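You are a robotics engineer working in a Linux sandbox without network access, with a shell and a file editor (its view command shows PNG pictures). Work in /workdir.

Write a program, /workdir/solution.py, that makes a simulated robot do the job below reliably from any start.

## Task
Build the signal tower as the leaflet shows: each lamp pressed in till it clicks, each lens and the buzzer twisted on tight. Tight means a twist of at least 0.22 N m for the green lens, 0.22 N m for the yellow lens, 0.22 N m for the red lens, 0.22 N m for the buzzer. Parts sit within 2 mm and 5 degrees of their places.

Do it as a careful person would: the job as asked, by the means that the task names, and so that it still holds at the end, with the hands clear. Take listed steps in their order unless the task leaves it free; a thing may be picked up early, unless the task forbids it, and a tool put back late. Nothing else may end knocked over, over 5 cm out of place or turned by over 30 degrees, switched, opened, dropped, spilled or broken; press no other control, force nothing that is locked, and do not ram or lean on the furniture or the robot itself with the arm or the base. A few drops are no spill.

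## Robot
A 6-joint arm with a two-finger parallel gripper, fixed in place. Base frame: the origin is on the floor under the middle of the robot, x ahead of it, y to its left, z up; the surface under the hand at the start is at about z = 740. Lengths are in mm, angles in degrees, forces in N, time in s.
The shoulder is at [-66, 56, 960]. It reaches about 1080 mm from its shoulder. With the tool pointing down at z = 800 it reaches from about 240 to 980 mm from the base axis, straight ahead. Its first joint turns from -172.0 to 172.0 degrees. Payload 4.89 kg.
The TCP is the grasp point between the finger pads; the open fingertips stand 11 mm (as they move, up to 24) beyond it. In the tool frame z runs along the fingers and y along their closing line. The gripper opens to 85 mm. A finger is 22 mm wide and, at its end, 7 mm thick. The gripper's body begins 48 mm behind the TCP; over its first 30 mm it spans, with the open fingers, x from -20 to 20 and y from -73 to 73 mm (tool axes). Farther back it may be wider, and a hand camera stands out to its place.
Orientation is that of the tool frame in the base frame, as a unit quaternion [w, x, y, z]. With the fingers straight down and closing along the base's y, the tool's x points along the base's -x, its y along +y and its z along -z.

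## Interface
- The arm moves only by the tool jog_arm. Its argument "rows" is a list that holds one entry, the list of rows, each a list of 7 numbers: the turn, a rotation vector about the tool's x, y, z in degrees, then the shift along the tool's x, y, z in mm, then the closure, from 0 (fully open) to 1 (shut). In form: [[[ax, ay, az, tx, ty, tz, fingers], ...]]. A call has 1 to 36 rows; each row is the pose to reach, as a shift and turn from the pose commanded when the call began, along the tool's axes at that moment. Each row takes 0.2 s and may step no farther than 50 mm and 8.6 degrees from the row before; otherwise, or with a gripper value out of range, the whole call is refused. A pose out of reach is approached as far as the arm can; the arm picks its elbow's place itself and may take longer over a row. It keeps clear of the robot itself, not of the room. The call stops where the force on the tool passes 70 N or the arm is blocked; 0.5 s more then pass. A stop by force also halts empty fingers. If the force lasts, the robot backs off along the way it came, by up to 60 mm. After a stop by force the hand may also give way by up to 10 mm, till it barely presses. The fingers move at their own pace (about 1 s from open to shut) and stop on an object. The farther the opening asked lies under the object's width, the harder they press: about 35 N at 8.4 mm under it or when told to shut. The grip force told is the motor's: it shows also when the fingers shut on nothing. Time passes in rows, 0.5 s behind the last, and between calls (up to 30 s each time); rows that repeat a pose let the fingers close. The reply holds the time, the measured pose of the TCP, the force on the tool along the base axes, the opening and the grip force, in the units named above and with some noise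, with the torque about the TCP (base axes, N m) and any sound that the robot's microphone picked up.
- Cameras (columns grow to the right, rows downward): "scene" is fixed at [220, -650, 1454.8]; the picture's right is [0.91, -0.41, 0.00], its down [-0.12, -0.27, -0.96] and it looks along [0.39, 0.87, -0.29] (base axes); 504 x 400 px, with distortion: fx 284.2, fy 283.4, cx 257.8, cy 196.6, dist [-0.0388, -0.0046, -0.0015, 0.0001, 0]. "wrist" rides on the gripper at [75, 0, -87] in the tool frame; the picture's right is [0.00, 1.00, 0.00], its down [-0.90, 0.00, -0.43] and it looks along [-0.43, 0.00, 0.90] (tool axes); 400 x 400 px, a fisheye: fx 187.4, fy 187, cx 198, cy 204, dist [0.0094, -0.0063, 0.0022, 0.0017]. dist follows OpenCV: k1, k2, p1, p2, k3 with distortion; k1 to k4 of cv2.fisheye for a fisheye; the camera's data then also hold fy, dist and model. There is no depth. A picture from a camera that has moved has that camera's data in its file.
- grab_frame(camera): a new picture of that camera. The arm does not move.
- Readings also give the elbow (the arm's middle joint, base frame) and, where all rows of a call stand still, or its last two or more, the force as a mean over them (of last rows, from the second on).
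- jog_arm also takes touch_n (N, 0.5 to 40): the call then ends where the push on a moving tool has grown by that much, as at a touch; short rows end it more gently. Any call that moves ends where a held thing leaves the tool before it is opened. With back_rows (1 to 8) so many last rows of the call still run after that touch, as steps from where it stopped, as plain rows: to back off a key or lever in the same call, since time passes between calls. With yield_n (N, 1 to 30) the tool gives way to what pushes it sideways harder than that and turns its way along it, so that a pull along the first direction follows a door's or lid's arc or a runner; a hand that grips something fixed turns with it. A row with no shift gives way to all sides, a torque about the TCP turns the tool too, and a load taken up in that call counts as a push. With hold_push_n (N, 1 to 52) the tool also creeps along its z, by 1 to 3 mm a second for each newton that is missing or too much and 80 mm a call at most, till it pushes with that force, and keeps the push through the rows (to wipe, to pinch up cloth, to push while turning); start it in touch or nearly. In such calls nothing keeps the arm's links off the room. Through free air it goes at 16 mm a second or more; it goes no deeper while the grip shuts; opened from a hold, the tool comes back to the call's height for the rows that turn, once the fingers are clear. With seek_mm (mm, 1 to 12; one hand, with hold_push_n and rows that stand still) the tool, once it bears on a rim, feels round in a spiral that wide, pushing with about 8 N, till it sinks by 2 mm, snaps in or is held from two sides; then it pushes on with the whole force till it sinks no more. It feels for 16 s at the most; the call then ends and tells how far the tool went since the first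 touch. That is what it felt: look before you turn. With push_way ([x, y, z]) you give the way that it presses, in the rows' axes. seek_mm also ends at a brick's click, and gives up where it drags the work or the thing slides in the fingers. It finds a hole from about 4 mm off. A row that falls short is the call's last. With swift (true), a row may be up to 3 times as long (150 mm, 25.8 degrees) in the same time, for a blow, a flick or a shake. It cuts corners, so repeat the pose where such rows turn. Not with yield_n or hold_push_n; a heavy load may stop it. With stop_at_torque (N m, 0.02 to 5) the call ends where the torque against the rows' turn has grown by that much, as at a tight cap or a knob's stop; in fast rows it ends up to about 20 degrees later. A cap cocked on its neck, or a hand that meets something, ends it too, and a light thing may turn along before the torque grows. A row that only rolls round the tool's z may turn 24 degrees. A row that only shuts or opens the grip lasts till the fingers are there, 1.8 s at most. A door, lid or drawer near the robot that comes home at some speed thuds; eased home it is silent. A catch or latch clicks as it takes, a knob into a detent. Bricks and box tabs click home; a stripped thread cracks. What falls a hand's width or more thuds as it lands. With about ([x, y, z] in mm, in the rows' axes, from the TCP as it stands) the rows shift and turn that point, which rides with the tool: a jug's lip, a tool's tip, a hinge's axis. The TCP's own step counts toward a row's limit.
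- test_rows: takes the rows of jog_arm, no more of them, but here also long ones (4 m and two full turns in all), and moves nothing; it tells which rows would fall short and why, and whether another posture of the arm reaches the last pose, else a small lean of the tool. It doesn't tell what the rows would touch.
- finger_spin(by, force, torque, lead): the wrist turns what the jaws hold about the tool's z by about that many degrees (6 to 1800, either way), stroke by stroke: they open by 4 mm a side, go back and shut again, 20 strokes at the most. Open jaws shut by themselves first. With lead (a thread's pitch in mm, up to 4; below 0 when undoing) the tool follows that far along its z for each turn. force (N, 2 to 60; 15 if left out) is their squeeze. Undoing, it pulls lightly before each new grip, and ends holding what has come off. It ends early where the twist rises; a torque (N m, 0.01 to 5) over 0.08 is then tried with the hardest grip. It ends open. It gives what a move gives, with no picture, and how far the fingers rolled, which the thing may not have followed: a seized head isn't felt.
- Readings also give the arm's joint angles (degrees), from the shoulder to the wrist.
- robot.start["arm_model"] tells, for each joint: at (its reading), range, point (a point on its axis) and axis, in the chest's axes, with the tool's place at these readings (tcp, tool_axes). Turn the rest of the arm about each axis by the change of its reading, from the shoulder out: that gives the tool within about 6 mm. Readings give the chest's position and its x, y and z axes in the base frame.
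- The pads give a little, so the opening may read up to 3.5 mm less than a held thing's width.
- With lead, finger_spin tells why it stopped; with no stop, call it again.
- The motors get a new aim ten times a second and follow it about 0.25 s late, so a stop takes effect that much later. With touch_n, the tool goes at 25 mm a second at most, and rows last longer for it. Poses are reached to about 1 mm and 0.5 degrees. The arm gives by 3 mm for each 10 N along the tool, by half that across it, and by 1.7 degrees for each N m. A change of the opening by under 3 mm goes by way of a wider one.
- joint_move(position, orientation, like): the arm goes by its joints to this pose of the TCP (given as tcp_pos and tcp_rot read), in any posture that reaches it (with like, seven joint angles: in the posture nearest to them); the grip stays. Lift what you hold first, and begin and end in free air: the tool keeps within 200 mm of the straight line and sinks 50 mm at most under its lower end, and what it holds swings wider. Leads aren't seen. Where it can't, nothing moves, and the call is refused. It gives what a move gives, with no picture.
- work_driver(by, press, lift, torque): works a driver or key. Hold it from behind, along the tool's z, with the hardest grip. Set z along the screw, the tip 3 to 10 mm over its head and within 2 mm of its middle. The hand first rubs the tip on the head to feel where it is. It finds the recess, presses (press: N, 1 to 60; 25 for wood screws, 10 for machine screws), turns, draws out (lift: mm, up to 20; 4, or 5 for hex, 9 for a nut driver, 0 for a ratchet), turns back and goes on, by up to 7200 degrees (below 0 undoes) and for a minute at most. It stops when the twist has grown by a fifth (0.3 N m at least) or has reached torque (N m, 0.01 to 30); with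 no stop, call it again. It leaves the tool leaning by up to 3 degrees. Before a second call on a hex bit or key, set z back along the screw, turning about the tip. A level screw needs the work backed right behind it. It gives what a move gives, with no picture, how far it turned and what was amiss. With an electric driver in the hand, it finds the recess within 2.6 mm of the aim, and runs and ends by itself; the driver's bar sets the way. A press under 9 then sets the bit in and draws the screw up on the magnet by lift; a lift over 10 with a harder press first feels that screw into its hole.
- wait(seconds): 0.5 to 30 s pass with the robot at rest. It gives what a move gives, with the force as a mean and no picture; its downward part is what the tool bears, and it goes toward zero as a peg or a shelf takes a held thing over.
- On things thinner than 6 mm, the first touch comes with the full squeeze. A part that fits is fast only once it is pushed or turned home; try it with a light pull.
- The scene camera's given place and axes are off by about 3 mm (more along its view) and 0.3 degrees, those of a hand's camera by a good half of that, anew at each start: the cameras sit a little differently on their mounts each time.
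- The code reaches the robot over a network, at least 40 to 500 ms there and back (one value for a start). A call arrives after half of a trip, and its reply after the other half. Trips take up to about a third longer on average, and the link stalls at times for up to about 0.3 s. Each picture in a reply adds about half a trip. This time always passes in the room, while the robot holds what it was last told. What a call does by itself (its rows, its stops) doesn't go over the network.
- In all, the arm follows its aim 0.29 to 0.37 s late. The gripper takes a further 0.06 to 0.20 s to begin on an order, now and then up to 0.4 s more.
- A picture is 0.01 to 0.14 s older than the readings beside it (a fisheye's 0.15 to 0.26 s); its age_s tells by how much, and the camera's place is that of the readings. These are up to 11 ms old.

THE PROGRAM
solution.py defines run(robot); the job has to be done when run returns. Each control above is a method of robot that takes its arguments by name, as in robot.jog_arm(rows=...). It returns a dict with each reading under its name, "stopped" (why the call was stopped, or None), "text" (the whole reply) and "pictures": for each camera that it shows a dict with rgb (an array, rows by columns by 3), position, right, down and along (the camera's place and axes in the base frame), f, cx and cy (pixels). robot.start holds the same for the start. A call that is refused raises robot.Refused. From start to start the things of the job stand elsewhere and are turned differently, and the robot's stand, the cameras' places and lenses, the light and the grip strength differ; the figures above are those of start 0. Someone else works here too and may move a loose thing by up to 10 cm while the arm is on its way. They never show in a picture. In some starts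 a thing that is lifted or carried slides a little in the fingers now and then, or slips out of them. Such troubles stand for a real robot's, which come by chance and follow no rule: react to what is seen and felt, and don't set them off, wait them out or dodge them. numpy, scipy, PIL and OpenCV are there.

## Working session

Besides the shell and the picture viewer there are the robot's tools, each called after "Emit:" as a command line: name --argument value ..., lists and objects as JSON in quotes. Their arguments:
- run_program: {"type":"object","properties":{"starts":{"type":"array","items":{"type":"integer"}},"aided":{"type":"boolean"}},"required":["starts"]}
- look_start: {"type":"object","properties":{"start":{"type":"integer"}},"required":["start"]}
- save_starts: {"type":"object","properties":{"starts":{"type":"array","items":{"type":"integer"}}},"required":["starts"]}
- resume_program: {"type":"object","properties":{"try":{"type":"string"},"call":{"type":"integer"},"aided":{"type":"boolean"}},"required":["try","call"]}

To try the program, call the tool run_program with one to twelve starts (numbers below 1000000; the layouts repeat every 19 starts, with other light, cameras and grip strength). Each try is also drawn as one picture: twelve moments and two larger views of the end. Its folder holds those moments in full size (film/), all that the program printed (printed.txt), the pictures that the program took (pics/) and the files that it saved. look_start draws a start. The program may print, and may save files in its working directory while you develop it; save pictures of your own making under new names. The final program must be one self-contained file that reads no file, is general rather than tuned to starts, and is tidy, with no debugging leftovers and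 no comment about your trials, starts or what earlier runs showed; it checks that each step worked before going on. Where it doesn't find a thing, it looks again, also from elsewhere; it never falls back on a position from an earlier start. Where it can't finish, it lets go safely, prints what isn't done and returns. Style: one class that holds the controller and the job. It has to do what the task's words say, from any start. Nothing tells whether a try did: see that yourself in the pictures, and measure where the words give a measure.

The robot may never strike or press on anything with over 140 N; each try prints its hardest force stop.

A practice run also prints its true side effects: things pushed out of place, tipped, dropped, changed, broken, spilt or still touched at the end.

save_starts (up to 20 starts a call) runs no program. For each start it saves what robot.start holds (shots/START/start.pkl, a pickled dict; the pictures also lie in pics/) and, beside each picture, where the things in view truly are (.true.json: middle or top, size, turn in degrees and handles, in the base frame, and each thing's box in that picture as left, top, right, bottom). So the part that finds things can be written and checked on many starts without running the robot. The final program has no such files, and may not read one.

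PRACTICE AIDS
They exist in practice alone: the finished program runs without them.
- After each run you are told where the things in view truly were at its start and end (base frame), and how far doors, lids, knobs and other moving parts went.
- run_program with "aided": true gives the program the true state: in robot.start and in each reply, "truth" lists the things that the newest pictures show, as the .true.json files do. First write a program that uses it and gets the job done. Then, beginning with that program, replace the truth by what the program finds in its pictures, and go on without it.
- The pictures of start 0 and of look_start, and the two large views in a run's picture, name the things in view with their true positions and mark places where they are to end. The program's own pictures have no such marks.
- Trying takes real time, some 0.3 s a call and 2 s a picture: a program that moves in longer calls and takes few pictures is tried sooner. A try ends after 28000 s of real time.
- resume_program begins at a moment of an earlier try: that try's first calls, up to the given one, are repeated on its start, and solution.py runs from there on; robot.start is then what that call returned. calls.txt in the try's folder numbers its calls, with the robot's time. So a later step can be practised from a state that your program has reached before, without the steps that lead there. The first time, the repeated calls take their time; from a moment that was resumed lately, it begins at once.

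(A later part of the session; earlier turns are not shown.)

```bash
cd /workdir/dev && ls -la && wc -l p1_vision.py p2_job.py && cat p1_vision.py
```

```text
total 316
drwxr-xr-x 2 agent agent  4096 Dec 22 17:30 .
drwxr-xr-x 9 agent agent  4096 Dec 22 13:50 ..
-rw-r--r-- 1 agent agent  3054 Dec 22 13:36 base.py
-rw-r--r-- 1 agent agent  1658 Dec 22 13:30 cam.py
-rw-r--r-- 1 agent agent   905 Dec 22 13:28 e1.py
-rw-r--r-- 1 agent agent  1366 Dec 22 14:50 e10.py
-rw-r--r-- 1 agent agent  1154 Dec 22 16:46 e11.py
-rw-r--r-- 1 agent agent   876 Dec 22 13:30 e2.py
-rw-r--r-- 1 agent agent   678 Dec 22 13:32 e3.py
-rw-r--r-- 1 agent agent   850 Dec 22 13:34 e4.py
-rw-r--r-- 1 agent agent   191 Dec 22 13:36 e5.py
-rw-r--r-- 1 agent agent  2722 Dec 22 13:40 e6.py
-rw-r--r-- 1 agent agent   313 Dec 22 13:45 e7.py
-rw-r--r-- 1 agent agent   701 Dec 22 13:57 e8.py
-rw-r--r-- 1 agent agent  1044 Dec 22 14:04 e9.py
-rw-r--r-- 1 agent agent   211 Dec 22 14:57 ed.py
-rw-r--r-- 1 agent agent   163 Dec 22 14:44 lg.sh
-rw-r--r-- 1 agent agent   125 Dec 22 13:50 mk.sh
-rw-r--r-- 1 agent agent  1183 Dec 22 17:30 off.py
-rw-r--r-- 1 agent agent 19371 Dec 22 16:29 p1_old.py
-rw-r--r-- 1 agent agent 20318 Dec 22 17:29 p1_vision.py
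-rw-r--r-- 1 agent agent 41216 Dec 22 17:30 p2_job.py
-rw-r--r-- 1 agent agent 39701 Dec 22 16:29 p2_old.py
-rw-r--r-- 1 agent agent  3692 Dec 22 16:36 p3_dev.py
-rw-r--r-- 1 agent agent  1132 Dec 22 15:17 rep.py
-rw-r--r-- 1 agent agent   985 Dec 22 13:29 sheet.py
-rw-r--r-- 1 agent agent 61534 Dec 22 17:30 sol.py
-rw-r--r-- 1 agent agent  1517 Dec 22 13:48 t1.py
-rw-r--r-- 1 agent agent   647 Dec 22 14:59 t2.py
-rw-r--r-- 1 agent agent   909 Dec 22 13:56 t3.py
-rw-r--r-- 1 agent agent   596 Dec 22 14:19 t4.py
-rw-r--r-- 1 agent agent  1508 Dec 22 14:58 t5.py
-rw-r--r-- 1 agent agent  1369 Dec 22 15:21 t6.py
-rw-r--r-- 1 agent agent  2107 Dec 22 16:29 t7.py
-rw-r--r-- 1 agent agent  1436 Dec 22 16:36 t8.py
-rw-r--r-- 1 agent agent  1013 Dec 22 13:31 v1.py
-rw-r--r-- 1 agent agent   675 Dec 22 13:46 v2.py
  452 p1_vision.py
  749 p2_job.py
 1201 total
"""Builds the signal tower: green, yellow and red lamp, each under its lens, then the buzzer.

Lengths are in mm, angles in degrees, forces in N and torques in N m.
"""
from itertools import product, takewhile
from types import SimpleNamespace

import cv2
import numpy as np
from scipy import ndimage
from scipy.spatial.transform import Rotation

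TABLE = 740.0
SEAT = TABLE + 75.0  # where the first lamp and the first lens sit
STOREY = 48.0
UP = np.array([0.0, 0.0, 1.0])
FLAT = np.array([1.0, 1.0, 0.0])
CAMERA = np.array([75.0, 0.0, -87.0])
FULL_OPENING = 85.0

STEPS = ("green lamp", "green lens", "yellow lamp", "yellow lens", "red lamp", "red lens", "buzzer")
CHANNELS = ("green", "yellow", "red", "dark", "table", "light")

# What each kind of surface shows in the CHANNELS; ANY where that is left open.
ANY = np.nan
LOOKS = {
    "green": (1, 0, 0, 0, ANY, ANY),
    "yellow": (0, 1, 0, 0, ANY, ANY),
    "red": (0, 0, 1, 0, ANY, ANY),
    "dark": (0, 0, 0, 1, ANY, ANY),
    "mouth": (0, 0, 0, 1, ANY, ANY),
    "hollow": (0, 0, 0, 1, ANY, 0),
    "rings": (0, 0, 0, ANY, ANY, 1),
    "metal": (0, 0, 0, ANY, 0, ANY),
    "any": (ANY, ANY, ANY, ANY, 0, ANY),
}

# Each part is a stack of convex sections round its axis: (look, [(height, radius), ...]).
# "own" stands for the part's colour; through a "mouth" the dark ceiling of a lens shows.
SHAPES = {
    "lamp": [("metal", [(0, 7.5), (9, 7.5)]),
             ("any", [(9, 7.5), (12, 7.5)]),
             ("own", [(12, 8.8), (34, 8.8), (37, 7)])],
    "lens": [("mouth", [(-0.1, 21.5)]),
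             ("own", [(0, 25), (41, 25)]),
             ("dark", [(41, 25), (48, 25)]),
             ("dark", [(48, 20.5), (55, 20.5)]),
             ("any", [(55, 10.5), (58, 10.5)])],
    "buzzer": [("hollow", [(-0.1, 16)]),
               ("dark", [(0, 25), (25, 25), (28, 22.5)]),
               ("rings", [(28.1, 16.5)])],
    "base": [("dark", [(0, 35), (5, 35)]),
             ("dark", [(5, 15), (14, 15)]),
             ("any", [(14, 12.5), (44, 12.5)]),
             ("dark", [(44, 21), (48, 25), (75, 25)]),
             ("dark", [(75, 20.5), (82, 20.5)]),
             ("any", [(82, 10.5), (85, 10.5)])],
}
CEILING = [(41, 23)]
HEIGHT = {"lamp": 37.0, "lens": 58.0, "buzzer": 28.0, "base": 85.0}
RADIUS = {"lamp": 9.0, "lens": 25.0, "buzzer": 25.0, "base": 25.0}
WAIST = {"lamp": 24.5, "lens": 26.0, "buzzer": 14.0, "base": 60.0}  # height of the body's middle
TAPE_WIDTH = 11.0
GOOD_MATCH = 0.7
SURE_MATCH = 0.78
CELL = 3.0  # of the maps of the table


# ---------------------------------------------------------------- geometry

def unit(v):
    return v / (np.linalg.norm(v, axis=-1, keepdims=True) + 1e-12)


def heading(angle):
    return np.array([np.cos(np.radians(angle)), np.sin(np.radians(angle)), 0.0])


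def angle_of(v):
    return float(np.degrees(np.arctan2(v[1], v[0])))


def turn(vector):
    return Rotation.from_rotvec(vector, degrees=True).as_matrix()


def turn_between(a, b):
    """Rotation vector from orientation a to b, in a's axes."""
    return Rotation.from_matrix(a.T @ b).as_rotvec(degrees=True)


def tool_axes(yaw, lean=0.0):
    """Fingers down, the camera facing along yaw; a positive lean points the fingers that way."""
    return np.column_stack([-heading(yaw), heading(yaw + 90), -UP]) @ turn([0, -lean, 0])


def at_height(point, z):
    return np.array([point[0], point[1], z])


def make_part(name, middle, axis=UP):
    """A part with the middle of its body at a point; the axis runs from its foot to its top."""
    kind = name.split()[-1]
    return SimpleNamespace(name=name, kind=kind, colour=name.split()[0], middle=middle, axis=axis,
                           foot=middle - WAIST[kind] * axis)


def on_table(name, place, axis=UP):
    """A part that stands, lies or stands on its head on the table."""
    kind = name.split()[-1]
    height = {1: WAIST[kind], 0: RADIUS[kind], -1: HEIGHT[kind] - WAIST[kind]}[round(axis[2])]
    return make_part(name, at_height(place, TABLE + height), axis)


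def is_upright(part):
    return part.axis[2] > 0.5


def is_lying(part):
    return abs(part.axis[2]) < 0.5


def is_on_tower(part):
    return part.middle[2] > SEAT


def circles(part, profile, count=20):
    """Points on the circles (height, radius) round a part's axis."""
    across = unit(np.cross(part.axis, UP if abs(part.axis[2]) < 0.6 else heading(0)))
    angles = np.linspace(0, 2 * np.pi, count, endpoint=False)[:, None]
    ring = np.cos(angles) * across + np.sin(angles) * np.cross(part.axis, across)
    return np.concatenate([part.foot + height * part.axis + radius * ring for height, radius in profile])


def surface(part):
    """Points all over a part."""
    rings = [ring for _, profile in SHAPES[part.kind] for a, b in zip(profile, profile[1:])
             for ring in np.linspace(a, b, int((b[0] - a[0]) / 8) + 2)]
    return circles(part, rings, 16)


def fingertip(opening):
    """How far the fingertips stand beyond the TCP; they swing on links of 57 mm."""
    return np.sqrt(57 ** 2 - (opening / 2 - 6) ** 2) - 33


def block(front, back):
    """Points that fill the space between two rectangles (z, x from, x to, y from, y to)."""
    def spread(a, b):
        return np.linspace(a, b, int(np.max(np.abs(np.subtract(b, a))) / 12) + 2)
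    return np.array([(x, y, z) for z, x0, x1, y0, y1 in spread(front, back)
                     for x in spread(x0, x1) for y in spread(y0, y1)])


def gripper_blocks(opening):
    """Fingers, their links and the palm, in the tool frame."""
    half, tip = opening / 2, fingertip(opening)
    side = [block((tip, -11, 11, half, half + 12), (tip - 40, -14, 14, half, half + 16)),
            block((tip - 40, -19, 19, half, half + 34), (-92, -20, 20, 0, 64 + opening / 12))]
    return side + [b * [1, -1, 1] for b in side] + [block((-48, -20, 20, -42, 42), (-92, -20, 20, -42, 42))]


def corner_distance(a, b):
    """Distance from a solid, given the distances beyond two of its faces; negative inside."""
    return np.hypot(np.maximum(a, 0), np.maximum(b, 0)) + np.minimum(np.maximum(a, b), 0)


# The camera, its bracket, the plug opposite and the gripper's round body, in the tool frame.
HAND_BOXES = [block((-79, 66, 100, -16, 16), (-117, 66, 100, -16, 16)),
              block((-102, 38, 66, -6, 6), (-126, 38, 66, -6, 6)),
              block((-79, -56, -32, -20, 20), (-123, -56, -32, -20, 20)),
              np.array([38 * heading(angle) - back * UP for angle in range(0, 360, 15) for back in range(90, 190, 16)])]


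# ---------------------------------------------------------------- pictures

def ramp(x, low, high):
    return np.clip((x - low) / (high - low), 0, 1)


def square(size):
    return np.ones((size, size), np.uint8)


def project(view, points):
    """Pixels at which points of the base frame show."""
    local = (points - view.position) @ view.axes.T
    k = view.dist
    off_axis = np.hypot(local[..., 0], local[..., 1]) + 1e-9
    angle = np.arctan2(off_axis, local[..., 2])
    if view.fisheye:
        radius = angle * np.polyval([k[3], k[2], k[1], k[0], 1], angle ** 2)
    else:
        slope = np.tan(np.minimum(angle, 1.05))
        radius = np.where(angle < 1.05, slope * np.polyval([k[1], k[0], 1], slope ** 2), 9)
    return local[..., :2] * (radius / off_axis)[..., None] * view.focal + view.centre


def sample(view, image, points):
    """An image's values where a grid of points shows in it."""
    pixels = project(view, points).astype(np.float32)
    return cv2.remap(image, pixels[..., 0], pixels[..., 1], cv2.INTER_LINEAR)


def table_grid(centre, half, cell=CELL):
    steps = np.arange(-half, half + 1, cell)
    x, y = np.meshgrid(centre[0] + steps, centre[1] + steps, indexing="ij")
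    return np.dstack([x, y, np.full(x.shape, TABLE)])


def bare_table(views, grid):
    """The cells in which any view shows the table top."""
    return np.max([sample(view, view.table, grid) for view in views], axis=0) > 0.7


def wide_patches(mask, radius):
    """The parts of a mask into which a disc fits."""
    core = CELL * ndimage.distance_transform_edt(mask) > radius
    return core.any() & (CELL * ndimage.distance_transform_edt(~core) <= radius + CELL)


def signed_distance(mask):
    return CELL * (ndimage.distance_transform_edt(~mask) - ndimage.distance_transform_edt(mask))


def on_grid(grid, values, points):
    """What a map of the table tells at given points."""
    cells = np.moveaxis(np.atleast_2d(points - grid[0, 0])[..., :2], -1, 0) / CELL
    return ndimage.map_coordinates(values, cells, order=1, mode="nearest")


def find_tape(view, yellow):
    """The pixels along the yellow tape lines on the table."""
    grid = table_grid(view.position, 480)
    marked = sample(view, yellow * view.valid, grid) > 0.5
    labels, _ = ndimage.label(marked & ~wide_patches(marked, 13), square(3))
    tape = np.zeros(yellow.shape, np.uint8)
    for label, box in enumerate(ndimage.find_objects(labels), 1):
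        if CELL * np.hypot(*labels[box].shape) > 90:
            dx, dy, x, y = cv2.fitLine(np.float32(grid[labels == label][:, :2]), cv2.DIST_L1, 0, 0.01, 0.01)[:, 0]
            line = [x, y, TABLE] + np.arange(-500, 501, 20)[:, None] * [dx, dy, 0]
            across = TAPE_WIDTH / 2 * np.array([-dy, dx, 0])
            cv2.fillPoly(tape, [project(view, np.r_[line + across, line[::-1] - across]).round().astype(np.int32)], 1)
    return cv2.dilate(tape, square(3))


def with_edges(core, tint):
    """A colour's share in its plain pixels and in the mixed ones round them."""
    level = cv2.dilate(core * tint, square(5))
    return ramp(level, 4, 9) * ramp(tint / np.maximum(level, 1), 0.2, 0.7)


def make_view(picture, shift=0.0, hidden=()):
    """A picture with its camera and, for each pixel, how well it fits each of CHANNELS."""
    view = SimpleNamespace(
        position=np.array(picture["position"]) + shift, dist=picture.get("dist", np.zeros(5)),
        axes=np.array([picture["right"], picture["down"], picture["along"]]),
        focal=np.array([picture["f"], picture.get("fy", picture["f"])]),
        centre=np.array([picture["cx"], picture["cy"]]), fisheye=picture.get("model") == "fisheye")
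    rgb = cv2.GaussianBlur(np.asarray(picture["rgb"], np.float32), (0, 0), 0.5)
    valid = np.ones(rgb.shape[:2], np.uint8)
    if view.fisheye:
        rows, columns = np.indices(valid.shape)
        valid[np.hypot(columns - view.centre[0], rows - view.centre[1]) > 1.1 * view.focal[0]] = 0
    for points in hidden:
        cv2.fillConvexPoly(valid, cv2.convexHull(project(view, points).round().astype(np.int32)), 0)
    view.valid = cv2.erode(valid, square(7)).astype(np.float32)

    # The blue table top is the reference for brightness and colour cast.
    hue, saturation, value = cv2.split(cv2.cvtColor(rgb, cv2.COLOR_RGB2HSV))
    blue = (abs(hue - 212) < 20) & (saturation > 0.3) & (value > 70)
    if blue.sum() > 2000:
        rgb = rgb * np.float32([100, 135, 175]) / np.median(rgb[blue], axis=0)
    r, g, b = cv2.split(rgb)
    scale = rgb.max(axis=2) + 25
    tint = g - 0.533 * r - 0.467 * b  # nought for the table and for all greys
    green = ramp((g - np.maximum(r, 0.5 * r + 0.55 * b)) / scale, 0.06, 0.22)
    yellow = ramp((np.minimum(r, g) - b) / scale, 0.05, 0.25) * (1 - green)
    red = ramp(-tint / scale, 0.05, 0.11) * ramp(r - g, 2, 10)
    green, yellow, red = with_edges(green, tint), with_edges(yellow, tint), with_edges(red, -tint)
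    plain = np.clip(1 - 2 * (green + yellow + red), 0, 1)
    table = plain * ramp((b - r) / scale, 0.21, 0.29) * ramp(b, 55, 85)
    fringe = (1 - cv2.erode(plain, square(5))) * ramp(g, 65, 90)
    dark = plain * (1 - fringe) * (1 - ramp(b - r, 22, 50)) * (1 - ramp(b, 100, 140))
    lines = ramp(cv2.morphologyEx(r, cv2.MORPH_TOPHAT, square(5)), 10, 18)
    light = np.maximum(cv2.dilate(ramp(r, 65, 90), square(5)), cv2.dilate(lines, square(7)))
    view.colours = np.dstack([green, yellow, red, dark, table, light])
    view.tape = find_tape(view, yellow)
    view.table = np.maximum(table, view.tape * yellow) * view.valid
    view.rgb = rgb
    return view


def own_channels(name):
    """The colours in which a part stands out."""
    return [CHANNELS.index(colour) for colour in name.split()[:-1] + ["dark"] * ("lamp" not in name)]


def beyond_outline(view, part, profile, pixels):
    """How far pixels lie outside the outline of one of a part's sections."""
    corners = cv2.convexHull(project(view, circles(part, profile)).astype(np.float32))[:, 0]
    normals = unit(np.roll(corners, -1, axis=0) - corners)[:, ::-1] * np.float32([1, -1])
    return (normals @ pixels.T - (normals * corners).sum(axis=1)[:, None]).max(axis=0)


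def paint(view, part, pixels, seen, canvas):
    """Draws a part over a canvas of pixels; also gives each pixel's distance from its outline."""
    level = (view.position - part.foot) @ part.axis
    outside = np.full(len(pixels), np.inf)
    far_to_near = sorted(SHAPES[part.kind], key=lambda s: -abs(np.clip(level, s[1][0][0], s[1][-1][0]) - level))
    for look, profile in far_to_near:
        distance = beyond_outline(view, part, profile, pixels)
        if look == "mouth":
            distance = np.maximum(distance, beyond_outline(view, part, CEILING, pixels))
        cover = 0.5 - 0.5 * np.tanh(distance)[:, None]
        wanted = np.float32(LOOKS[part.colour if look == "own" else look])
        canvas = canvas + cover * (np.where(np.isnan(wanted), seen, wanted) - canvas)
        outside = np.minimum(outside, distance)
    return canvas, outside


def bounds(view, part, margin):
    pixels = project(view, circles(part, [ring for _, profile in SHAPES[part.kind] for ring in profile], 12))
    margin = 2 + margin * view.focal[0] / np.linalg.norm(part.middle - view.position)
    return (pixels.min(axis=0) - margin).astype(int), (pixels.max(axis=0) + margin).astype(int) + 2


def cut_patch(view, part, others):
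    """The pixels round a part, with what the other parts put behind it and in front of it."""
    low, high = np.maximum(bounds(view, part, 10), 0)
    rows, columns = np.nonzero(view.valid[low[1]:high[1], low[0]:high[0]])
    pixels = np.column_stack([columns + low[0], rows + low[1]])
    seen = view.colours[pixels[:, 1], pixels[:, 0]]
    behind, keep = seen.copy(), np.ones(len(seen), bool)
    for channel in own_channels(part.name):
        behind[:, channel] *= view.tape[pixels[:, 1], pixels[:, 0]] * (CHANNELS[channel] == "yellow")
    pixels, left_open = pixels.astype(np.float32), behind if part.kind == "lamp" else seen
    for other in sorted(others, key=lambda o: -np.linalg.norm(o.middle - view.position)):
        other_low, other_high = bounds(view, other, 0)
        if len(seen) and (other_low < high).all() and (other_high > low).all():
            behind, outside = paint(view, other, pixels, left_open, behind)
            if np.linalg.norm(other.middle - view.position) < np.linalg.norm(part.middle - view.position):
                keep &= outside > 1
    return SimpleNamespace(view=view, pixels=pixels[keep], seen=seen[keep], behind=behind[keep])


def cut_patches(views, part, others):
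    return [patch for patch in (cut_patch(view, part, others) for view in views) if len(patch.pixels)]


def differences(part, patches):
    """By how much the drawn part and the pictures differ, pixel by pixel."""
    return np.concatenate([[0]] + [(paint(p.view, part, p.pixels, p.seen, p.behind)[0] - p.seen).ravel() for p in patches])


def match(part, views, others):
    """1 if the pictures show a part just as it is drawn, 0 if they show bare table there."""
    wrong = wrong_if_absent = 3.0
    for patch in cut_patches(views, part, others):
        drawn, outside = paint(patch.view, part, patch.pixels, patch.seen, patch.behind)
        wrong += ((drawn - patch.seen)[outside < 3] ** 2).sum()
        bare = patch.behind.copy()
        bare[:, CHANNELS.index("table")] = 1
        wrong_if_absent += ((paint(patch.view, part, patch.pixels, bare, bare)[0] - bare) ** 2).sum()
    return 1 - wrong / wrong_if_absent


def slid(part, change):
    """A part shifted along x and y and turned about the vertical."""
    return make_part(part.name, part.middle + change * FLAT, turn(4 * change[2] * UP) @ part.axis)


def fit(part, views, others):
    """Slides a part till its drawing agrees with the pictures."""
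    patches = cut_patches(views, part, others)
    for _ in range(16):
        difference = differences(part, patches)
        slopes = np.array([differences(slid(part, 0.2 * e), patches) - difference for e in np.eye(3)]) / 0.2
        step = np.clip(-np.linalg.solve(slopes @ slopes.T + 0.05 * np.eye(3), slopes @ difference), -4, 4)
        part = slid(part, step)
        if np.abs(step).max() < 0.03:
            break
    part.match = match(part, views, others)
    return part


def solid_places(views, grid, height, channels, radius):
    """Middles of the patches, at a height over the open table, that show the given colours in every view."""
    points = grid + height * UP
    agreed, count = ~wide_patches(~bare_table(views, grid), 55), 0
    for view in views:
        valid = sample(view, view.valid, points) > 0.5
        colour = sample(view, view.colours[..., channels].sum(axis=2), points)
        markings = cv2.morphologyEx(colour, cv2.MORPH_CLOSE, square(7)) * (1 - sample(view, view.table, points))
        agreed &= ~valid | (np.maximum(colour, markings) > 0.3)
        count = count + valid
    agreed = ndimage.binary_fill_holes(agreed & (count >= min(2, len(views))))
    depth = ndimage.gaussian_filter(CELL * ndimage.distance_transform_edt(agreed), 0.7)
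    peaks = (depth >= radius) & (depth == ndimage.maximum_filter(depth, 7))
    labels, number = ndimage.label(peaks, square(3))
    return [grid[labels == label].mean(axis=0) for label in range(1, number + 1)]


def fallen_poses(name, place):
    return [on_table(name, place, axis) for axis in [-UP] + [heading(angle) for angle in range(0, 360, 30)]]


def guesses(name, views, grid, fallen):
    """Poses in which a part might be."""
    kind = name.split()[-1]
    height = {"lamp": 10 if fallen else 24, "lens": 25, "buzzer": 14, "base": 60}[kind]
    places = solid_places(views, grid, height, own_channels(name), 0.35 * RADIUS[kind])
    return [pose for place in places for pose in (fallen_poses(name, place) if fallen else [on_table(name, place)])]


def overlap(a, b):
    return np.linalg.norm((a.middle - b.middle)[:2]) < 0.75 * (RADIUS[a.kind] + RADIUS[b.kind])


def has_table_round(part, views):
    """Tells a real part from its print on the leaflet."""
    ring = circles(on_table(part.name, part.middle), [(0, RADIUS[part.kind] + 18)])[None]
    return np.max([sample(view, view.table, ring) for view in views], axis=0).mean() > 0.35


def best_fit(candidates, views, others):
    """The candidate pose that, once fitted, explains the pictures best."""
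    candidates = [c for c in candidates if has_table_round(c, views) and not any(overlap(c, o) for o in others)]
    candidates.sort(key=lambda c: -match(c, views, others))
    fits = [fit(c, views, others) for c in candidates[:3]]
    fits = [f for f in fits if not any(overlap(f, o) for o in others)]
    return max(fits, key=lambda f: f.match, default=None)


def find_parts(names, views, grid, known):
    """The named parts that the views show on the table, the plainest ones first."""
    upright = {name: guesses(name, views, grid, False) for name in names}
    first = [best_fit(upright[name], views, known) for name in names]
    found = {}
    for part in sorted(filter(None, first), key=lambda p: -p.match):
        if part.match > GOOD_MATCH and not any(overlap(part, other) for other in found.values()):
            found[part.name] = part
    for name in sorted(names, key=lambda n: n not in found):
        others = known + [part for part in found.values() if part.name != name]
        part = best_fit([found.pop(name)] if name in found else upright[name], views, others)
        if name != "base" and (part is None or part.match < 0.9):
            fallen = best_fit(guesses(name, views, grid, True), views, others)
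            if fallen and (part is None or fallen.match > part.match + 0.04):
                part = fallen
        if part and part.match > GOOD_MATCH:
            found[name] = part
    return found
```

```bash
cd /workdir/dev && sed -n 1,420p p2_job.py
```

```text
# ---------------------------------------------------------------- the robot and its job

SOCKET_DEPTH = 10.0
GRIP_HEIGHT = {"lamp": 29.0, "lens": 34.0, "buzzer": 18.0}  # of the pinch point over the part's foot
OPENING = {"lamp": 36.0, "lens": 68.0, "buzzer": 68.0}
PINCH_DEPTH = 11.0  # of the pinch point behind the fingertips
OVER_PARTS = TABLE + 75.0
LEANS = (0, 15, -15, 25, -25, 35, -35, 43, -43, 50, -50, 55, -57)
RACK_HEIGHT = 14.0
LEAFLET_HEIGHT = 270.0
LEAFLET_SLOPE = 0.5  # how far its face recedes for each mm of height
TIGHT = 0.34
TWIST_TRAVEL = 45.0
ATTEMPTS = 8  # for each part
SURVEY_RANGE = 660
# Rounds of views: the camera's place, ahead and to the left of the work as the robot sees it, and the hand's lean.
SURVEY_PLACES = ([(-60, -170, 8), (-230, 0, 25), (-60, 170, 8)],
                 [(-250, 240, -5), (-300, 0, -15), (-250, -240, -5)],
                 [(40, -330, 0), (60, 0, 0), (40, 330, 0)])


class SignalTowerJob:
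    """Finds the parts with the hand's camera and builds them up on the base."""

    def __init__(self, robot):
        self.robot = robot
        self.opening = FULL_OPENING
        self.heard = ""
        self.troubles = (RuntimeError, robot.Refused)
        self.read(robot.start)
        self.read_arm_model()
        self.camera_shift = np.zeros(3)  # error of the hand camera's mount, in the tool frame
        self.centre = None  # of the place where the parts stand
        self.ground = None  # what else stands on the table
        self.tower = []
        self.loose = {}
        self.held = None  # the part in the fingers, in the tool frame

    # ------------------------------------------------------------ moving

    def read(self, reply):
        self.reply = reply
        self.position = np.array(reply["tcp_pos"], float)
        self.axes = Rotation.from_quat(np.roll(reply["tcp_rot"], -1)).as_matrix()
        self.push = reply.get("mean force", reply["contact_force"])[2]
        self.heard += f" {reply.get('heard', '')}"

    @staticmethod
    def poses_between(start, end, step, turn_step):
        shift, rotation = end[0] - start[0], turn_between(start[1], end[1])
        count = int(np.ceil(max(np.linalg.norm(shift) / step, np.linalg.norm(rotation) / turn_step, 0.1)))
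        return [(start[0] + t * shift, start[1] @ turn(t * rotation)) for t in np.arange(1, count + 1) / count]

    def jog(self, poses, **options):
        """Leads the tool through poses; returns why it was stopped, or None."""
        for first in range(0, len(poses), 36):
            rows = [np.r_[turn_between(self.axes, axes), (position - self.position) @ self.axes,
                          1 - self.opening / FULL_OPENING].tolist() for position, axes in poses[first:first + 36]]
            self.read(self.robot.jog_arm(rows=[rows], **options))
            if self.held and (not self.grips(self.held) or "left the tool" in str(self.reply["stopped"])):
                name, self.held = self.held.name, None
                raise RuntimeError(f"the {name} left the fingers")
            if self.reply["stopped"]:
                break
        return self.reply["stopped"]

    def grips(self, part):
        return abs(self.reply["gripper_width"] - 2 * RADIUS[part.kind] - 0.5) < 4.5

    def move(self, position, axes=None, step=25.0, **options):
        goal = (position, self.axes if axes is None else axes)
        return self.jog(self.poses_between((self.position, self.axes), goal, step, 7.0) + [goal] * 2, **options)

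    def rest(self, rows=3, **options):
        return self.jog([(self.position, self.axes)] * rows, **options)

    def set_fingers(self, opening):
        self.opening = opening
        self.rest()

    def settle(self, position, axes):
        """Works off the joints' play till the tool stands right over a place."""
        for attempt in range(4):
            error, rotation = position - self.position, turn_between(self.axes, axes)
            askew = attempt == 0 and np.linalg.norm(rotation[:2]) > 0.6
            if np.linalg.norm(error[:2]) < 0.7 and abs(error[2]) < 1.5 and not askew:
                break
            gain = 1.0 if np.linalg.norm(error) > 2 else 0.6
            self.move(self.position + gain * error, self.axes @ turn(0.7 * askew * rotation))

    # ------------------------------------------------------------ reach and clearance

    def read_arm_model(self):
        start = self.robot.start
        model = start["arm_model"]
        points, axes = np.array(model["point"]), np.array(model["axis"])
        self.arm = SimpleNamespace(
            model=model, origin=start["chest position"] + points[0] @ np.array(start["chest axes"]),
            upper=np.linalg.norm(np.cross(points[3] - points[1], axes[1])),
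            fore=np.linalg.norm(np.cross(points[4] - points[3], axes[1])),
            side=(points[5] - points[0]) @ axes[1], wrist=abs((points[6] - points[5]) @ axes[5]),
            tool=(model["tcp"] - points[5]) @ axes[6])

    def pose_at(self, joints):
        """The tool's pose at given joint angles."""
        model, chest = self.arm.model, np.array(self.robot.start["chest axes"]).T
        position, axes = np.array(model["tcp"]), np.array(model["tool_axes"]).T
        for i in reversed(range(len(joints))):
            rotation = turn(np.multiply(model["axis"][i], joints[i] - model["at"][i]))
            position, axes = model["point"][i] + rotation @ (position - model["point"][i]), rotation @ axes
        return self.robot.start["chest position"] + chest @ position, chest @ axes

    def bearing(self, point):
        return angle_of(point - self.arm.origin)

    def posture(self, position, axes):
        """Where the wrist's joints and the elbow stand at a pose, and whether the arm can take it."""
        arm, along = self.arm, axes[:, 2]
        third = position - arm.tool * along
        radius = max(np.linalg.norm((third - arm.origin)[:2]), arm.side)
        swing = self.bearing(third) - np.degrees(np.arcsin(arm.side / radius))
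        left = heading(swing + 90)
        outward = unit(np.cross(along, left))
        second = third - arm.wrist * outward
        first = second - arm.side * left
        span = np.linalg.norm(first - arm.origin)
        line = (first - arm.origin) / span
        share = min((span ** 2 + arm.upper ** 2 - arm.fore ** 2) / (2 * span), arm.upper)
        elbow = arm.origin + share * line + np.sqrt(arm.upper ** 2 - share ** 2) * np.cross(line, left)
        roll = angle_of([-axes[:, 0] @ outward, axes[:, 1] @ outward])
        slack = arm.upper + arm.fore - span
        cramped = span < 135 or (elbow - arm.origin) @ heading(swing) < -80  # the mast stands behind the shoulder
        possible = (slack > 4 and not cramped and abs(roll) < 160 and abs(along @ left) < 0.92
                    and along @ unit(first - elbow) > -0.6)
        return SimpleNamespace(wrist=(first, second, third), elbow=elbow, roll=roll, slack=slack, cramped=cramped,
                               possible=possible)

    def hand_points(self, opening, held):
        """Points all over the gripper, its camera and what it holds, in the tool frame."""
        if held is None:
            return np.concatenate(gripper_blocks(opening) + HAND_BOXES)
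        return np.concatenate(gripper_blocks(2 * RADIUS[held.kind]) + HAND_BOXES + [surface(held)])

    def distances(self, points, parts):
        """How far points are from the given parts, and how far from all else on the table."""
        to_parts = np.full(len(points), 500.0)
        for part in parts:
            offset = points - part.foot
            level = offset @ part.axis
            radial = np.sqrt(np.maximum((offset ** 2).sum(axis=1) - level ** 2, 0))
            for height, radius in [(HEIGHT[part.kind], RADIUS[part.kind])] + [(6, 35)] * (part.kind == "base"):
                to_parts = np.minimum(to_parts, corner_distance(radial - radius, np.maximum(level - height, -level)))
        if self.ground is None:
            return to_parts, points[:, 2] - TABLE - LEAFLET_HEIGHT
        ground, height = self.ground, points[:, 2] - TABLE
        to_rack = corner_distance(on_grid(ground.grid, ground.to_low, points), height - RACK_HEIGHT)
        recess = LEAFLET_SLOPE * height
        to_card = np.minimum(on_grid(ground.grid, ground.to_tall, points) + recess,
                             on_grid(ground.grid, ground.to_tall, points - np.outer(recess, ground.backward)))
        return to_parts, np.minimum(to_rack, np.maximum(to_card / np.hypot(1, LEAFLET_SLOPE), height - LEAFLET_HEIGHT))

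    def clearance(self, position, axes, hand, parts):
        """The least gap round the hand and arm at a pose; far below nought if it is out of reach."""
        posture = self.posture(position, axes)
        if not posture.possible:
            return -500.0
        first, second, third = posture.wrist
        hand = position + hand @ axes.T
        wrist = np.concatenate([np.linspace(position - 185 * axes[:, 2], third, 3), np.linspace(third, second, 4),
                                np.linspace(second, first, 5)])
        forearm = np.linspace(first, posture.elbow, 12)
        to_parts, to_ground = self.distances(np.concatenate([hand, wrist, forearm]), parts)
        gaps = np.minimum(to_parts, to_ground)
        behind_fingers = (hand - position) @ axes[:, 2] < -14
        return min(gaps[:len(hand)].min(), gaps[len(hand):-len(forearm)].min() - 62, to_parts[-len(forearm):].min() - 55,
                   hand[behind_fingers, 2].min() - TABLE + 3, wrist[:, 2].min() - TABLE - 62)

    def others(self, name=None):
        return [part for part in self.tower + list(self.loose.values()) if part.name != name]

    def within_reach(self, position, axes):
        """The position nearest to a given one at which the arm is neither overstretched nor cramped."""
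        for _ in range(40):
            posture = self.posture(position, axes)
            if posture.slack > 4 and not posture.cramped:
                break
            position = position + (10 if posture.cramped else -10) * heading(self.bearing(position))
        return position

    def leg(self, start, end):
        """Poses along a straight line that never roll past the wrist's stop, with a pause at the end."""
        rolls = [self.posture(*pose).roll for pose in (start, end)]
        first, last = (axes @ turn(-roll * UP) for (_, axes), roll in zip((start, end), rolls))
        shift, swing = end[0] - start[0], turn_between(first, last)
        count = int(max(np.linalg.norm(shift) / 25, (np.linalg.norm(swing) + abs(rolls[1] - rolls[0])) / 7.5)) + 1
        return [(start[0] + t * shift, first @ turn(t * swing) @ turn(np.interp(t, [0, 1], rolls) * UP))
                for t in np.arange(1, count + 1) / count] + [end]

    def routes(self, start, goal, lowest):
        """Yields ways that lead up, across and down: straight ones from the lowest on, then roundabout ones."""
        aside = unit(np.cross(goal[0] - start[0], UP))
        for detour in (None, 0, 140, -140, 260, -260):
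            for height in np.arange(lowest, max(lowest, TABLE + 370) + 1, 20):
                rise, fall = [(self.within_reach(at_height(p, max(height, p[2])), axes), axes) for p, axes in (start, goal)]
                stops = [start, rise, fall, goal]
                if detour is not None:
                    across = self.leg(rise, fall)
                    position, axes = across[len(across) // 2]
                    stops.insert(2, (position + detour * aside, tool_axes(angle_of(axes[:, 1]) - 90)))
                yield [pose for a, b in zip(stops, stops[1:]) for pose in self.leg(a, b)]

    def travel(self, position, axes):
        """Goes to a pose by the first way that is clear of everything, however the fingers stand meanwhile."""
        parts, ends = self.others(), [(self.position, self.axes), (position, axes)]
        hand = np.unique(np.concatenate([self.hand_points(opening, self.held)
                                         for opening in (self.opening, self.reply["gripper_width"])]), axis=0)
        needed = min(16, min(self.clearance(*pose, hand, parts) for pose in ends) - 1.5)
        lowest = max(OVER_PARTS - min((hand @ a[2]).min() for _, a in ends), min(self.position[2], position[2]))
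        best_gap, best = -np.inf, None
        for poses in self.routes(*ends, lowest):
            gap = min(self.clearance(*pose, hand, parts) for pose in poses)
            if gap > best_gap:
                best_gap, best = gap, poses
            if gap >= max(needed, -20):
                break
        if best_gap < max(min(needed, 3), -100):
            raise RuntimeError("there is no clear way for the hand")
        if self.jog(best + ends[1:]):
            raise RuntimeError(f"the hand was stopped on its way ({self.reply['stopped']})")
        if np.linalg.norm(self.position - position) > 10:
            raise RuntimeError("the hand fell short of its goal")

    # ------------------------------------------------------------ looking

    def look(self):
        picture = self.robot.grab_frame(camera="wrist")["pictures"]["wrist"]
        gripper = [self.position + points @ self.axes.T for points in gripper_blocks(self.reply["gripper_width"])]
        return make_view(picture, self.axes @ self.camera_shift, gripper)

    def take_posture(self, joints):
        """Moves the joints to given angles; tells whether there was a way."""
        position, axes = self.pose_at(joints)
        orientation = np.roll(Rotation.from_matrix(axes).as_quat(), 1)
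        try:
            self.read(self.robot.joint_move(position=position.tolist(), orientation=orientation.tolist(),
                                            like=[float(angle) for angle in joints]))
        except self.robot.Refused:
            return False
        return True

    def face(self, bearing):
        """Raises the arm, elbow up, and swings it round to a bearing."""
        joints = self.reply["joint angles"]
        if joints[1] < -40:  # an arm that leans back gets over the mast only when stretched
            for shoulder, wrist, roll in ((-70, 0, joints[6]), (0, 60, joints[6] / 2)):
                any(self.take_posture([joints[0], shoulder, 0, elbow, wrist, 90, roll]) for elbow in (60, 50, 70, 40, 25))
        for swing in (joints[0], np.clip(bearing - 15, -165, 165)):
            joints, goal = self.reply["joint angles"], np.array([swing, -5, 0, 95, 102, 90, 0])
            for step in np.linspace(joints, goal, int(np.abs(goal - joints)[:6].max() / 40) + 2)[1:]:
                self.take_posture(step)
        if np.abs(goal - self.reply["joint angles"]).max() > 10:
            raise RuntimeError("the arm can't turn to the table")

    def spot_parts(self, views):
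        """Roughly where the green parts, and the coloured ones near them, stand; None if no view shows them."""
        grid = table_grid(self.arm.origin, 1150, 5.0)
        spots = [[], [], []]
        for view in views:
            table = ndimage.uniform_filter(sample(view, view.table, grid + 20 * UP), 25)
            for channel in range(3):
                colour = sample(view, view.colours[..., channel] * view.valid, grid + 20 * UP)
                labels, _ = ndimage.label((colour > 0.5) & (table > 0.5))
                spots[channel] += [grid[box].mean(axis=(0, 1)) for box in ndimage.find_objects(labels)
                                   if 3 <= min(labels[box].shape) and max(labels[box].shape) < 30]
        if not spots[0]:
            return None
        every = np.array(sum(spots, []))
        return max((every[np.linalg.norm(every - green, axis=1) < 330] for green in spots[0]), key=len).mean(axis=0)

    def find_workplace(self):
        """Turns toward the parts, looking all round if the first pictures don't show them."""
        centre = self.spot_parts([make_view(picture) for picture in self.robot.start["pictures"].values()])
        for bearing in ([] if centre is None else [self.bearing(centre)]) + [0, 55, 110, -55, -110]:
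            self.face(bearing)
            self.centre = self.spot_parts([self.look()])
            if self.centre is not None:
                return
        raise RuntimeError("the parts are nowhere to be seen")

    def view_from(self, ahead, left, lean):
        """A view of the table from one of the SURVEY_PLACES."""
        bearing = self.bearing(self.centre)
        axes = tool_axes(bearing - left / 8, lean)
        camera = at_height(self.centre + ahead * heading(bearing) + left * heading(bearing + 90), TABLE + 410)
        self.travel(self.within_reach(camera - axes @ CAMERA, axes), axes)
        return self.look()

    def search(self, names, views):
        """Notes those of the named parts that the views show better than earlier ones did."""
        known = [part for part in self.others() if part.name not in names]
        found = list(find_parts(names, views, table_grid(self.centre, SURVEY_RANGE), known).values())
        if self.tower and self.remaining()[0] in names:  # it may sit loose on the tower
            place = self.place_of(self.remaining()[0])
            found += [fit(make_part(place.name, place.middle + rise * UP), views, known) for rise in (0, 5, 10)]
        for part in found:
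            if part.match > (self.loose[part.name].match if part.name in self.loose else GOOD_MATCH):
                self.loose[part.name] = part

    def survey(self, names):
        """Finds the named parts from high up, and from further places while any is missing or in doubt."""
        self.loose, self.opening, views = {}, FULL_OPENING, []
        for places in SURVEY_PLACES:
            wanted = [name for name in names if name not in self.loose or self.loose[name].match < SURE_MATCH]
            if wanted:
                views += [self.view_from(*place) for place in places]
                self.search(wanted, views[-len(places):])
        for view in views:
            self.search([name for name in names if name not in self.loose], [view])
        grid = table_grid(self.centre, SURVEY_RANGE)
        self.map_ground(grid, bare_table(views, grid))

    def map_ground(self, grid, free):
        """Maps how far each place is from low things, such as the lamp rack, and from tall ones, such as leaflets."""
        for part in self.others():
            reach = {"base": 50, "lamp": 20}.get(part.kind, 38) + 8 * is_lying(part)
            free |= np.linalg.norm((grid - part.middle)[..., :2], axis=2) < reach
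        taken = wide_patches(~free, 6.5)

        def has_table_toward(shift):
            return np.any([on_grid(grid, 1.0 * taken, grid + share * shift) < 0.5 for share in np.linspace(0, 1, 20)], axis=0)

        # What has no table between it and the robot, or none in front of it, is the floor.
        inside = has_table_toward(0.8 * (self.arm.origin - grid))
        offsets = grid[wide_patches(taken & inside, 65)] - (self.loose["base"].foot if "base" in self.loose else self.centre)
        ranges = np.linalg.norm(offsets, axis=1)
        backward = unit(offsets[ranges < ranges.min(initial=np.inf) + 15].sum(axis=0))  # from the base to the leaflet
        inside &= has_table_toward(-SURVEY_RANGE * backward)
        self.ground = SimpleNamespace(
            grid=grid, free=free, backward=backward, to_edge=signed_distance(~inside),
            to_low=signed_distance(taken & inside), to_tall=signed_distance(wide_patches(taken & inside, 24)))

    def refit(self, part, view, tolerance=20, least=0.6):
        """A part's pose as a close view shows it, provided that it hasn't plainly moved."""
        others = self.others(part.name)
        seen = fit(part, [view], others)
        moved = np.linalg.norm(seen.middle - part.middle) > tolerance and seen.match > match(part, [view], others) + 0.1
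        if moved or seen.match < least:
            raise RuntimeError(f"the {part.name} isn't where it should be")
        return seen

    def measure_base(self):
        """Looks straight down on the base with the hand turned four ways, which also shows the camera's error."""
        base, equations, places = self.loose["base"], [], []
        for offset in (-125, -60, 50, 110):
            axes = tool_axes(self.bearing(base.middle) + offset)
            self.travel(at_height(base.middle, TABLE + 225) - axes @ CAMERA, axes)
            base = self.refit(base, self.look())
            equations.append(np.hstack([np.eye(2), -self.axes[:2, :2]]))
            places.append(base.middle[:2])
        solution, misfit = np.linalg.lstsq(np.vstack(equations), np.concatenate(places), rcond=None)[:2]
        if misfit[0] > 4:
            raise RuntimeError("the views of the base disagree")
        self.camera_shift[:2] += solution[2:]
        self.tower = [on_table("base", solution[:2])]
        self.centre = self.tower[0].foot
        del self.loose["base"]

    def look_down_on(self, part, yaw):
        """A view of a part from straight above, or from as nearly above as the arm gets."""
        hand, parts, bearing = self.hand_points(self.opening, None), self.others(), self.bearing(part.middle)
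        aslant = 0.7 * part.axis * (part.kind == "buzzer" and is_lying(part))  # only its rings tell its two ends apart
        choices = [(part.middle + height * (UP + aslant), tool_axes(yaw + offset))
                   for height in (165, 215, 275, 335) for offset in (0, 30, -30, 60, -60, 90, -90)]
        choices += [(part.middle + height * UP - back * heading(bearing), tool_axes(bearing, 30))
                    for height in (165, 245, 325) for back in range(0, 300, 25)]
        for camera, axes in choices:
            if self.clearance(camera - axes @ CAMERA, axes, hand, parts) > 12:
                self.travel(camera - axes @ CAMERA, axes)
                return self.look()
        raise RuntimeError(f"the camera can't get near the {part.name}")

    def measure(self, name):
        """Finds out from close by where exactly a loose part is, and which way up."""
        part, others = self.loose[name], self.others(name)
        grasp, self.opening = self.straight_grasp(part), OPENING[part.kind]
        view = self.look_down_on(part, grasp.yaw if grasp else self.bearing(part.middle))
        part = fit(part, [view], others)
        if part.match < 0.9 and not is_on_tower(part):
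            poses = [on_table(name, part.middle)] + fallen_poses(name, part.middle)
            poses += guesses(name, [view], table_grid(part.middle, 75), True)
            other = best_fit(poses, [view], others)
            if other and other.match > part.match + 0.04:
                part = other
        self.loose[name] = self.refit(part, view, least=SURE_MATCH)
        if not is_upright(part):
            self.map_ground(self.ground.grid, self.ground.free | bare_table([view], self.ground.grid))
        return self.loose[name]

    # ------------------------------------------------------------ picking and setting down

    @staticmethod
    def grasp_position(part, axes):
        """Where the TCP stands to pinch a part, with the fingers' corners clear of the table."""
        tip = fingertip(2 * RADIUS[part.kind])
        pinch = part.foot + GRIP_HEIGHT[part.kind] * UP if is_upright(part) else part.middle + 4.5 * UP
        position = pinch - (tip - PINCH_DEPTH) * axes[:, 2]
        corner = position[2] + tip * axes[2, 2] - 11 * abs(axes[2, 0])
        return position + max(0, TABLE + 2.5 - corner) * UP

    @staticmethod
    def in_hand(part, position, axes):
        """A part in the tool frame, once fingers at the given pose have centred it between them."""
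        centred = np.array([1, 0, 1])
        return make_part(part.name, (part.middle - position) @ axes * centred, unit(part.axis @ axes * centred))

    @staticmethod
    def hover(position, axes, hand):
        """The position over a low one at which the hand is above all loose parts."""
```

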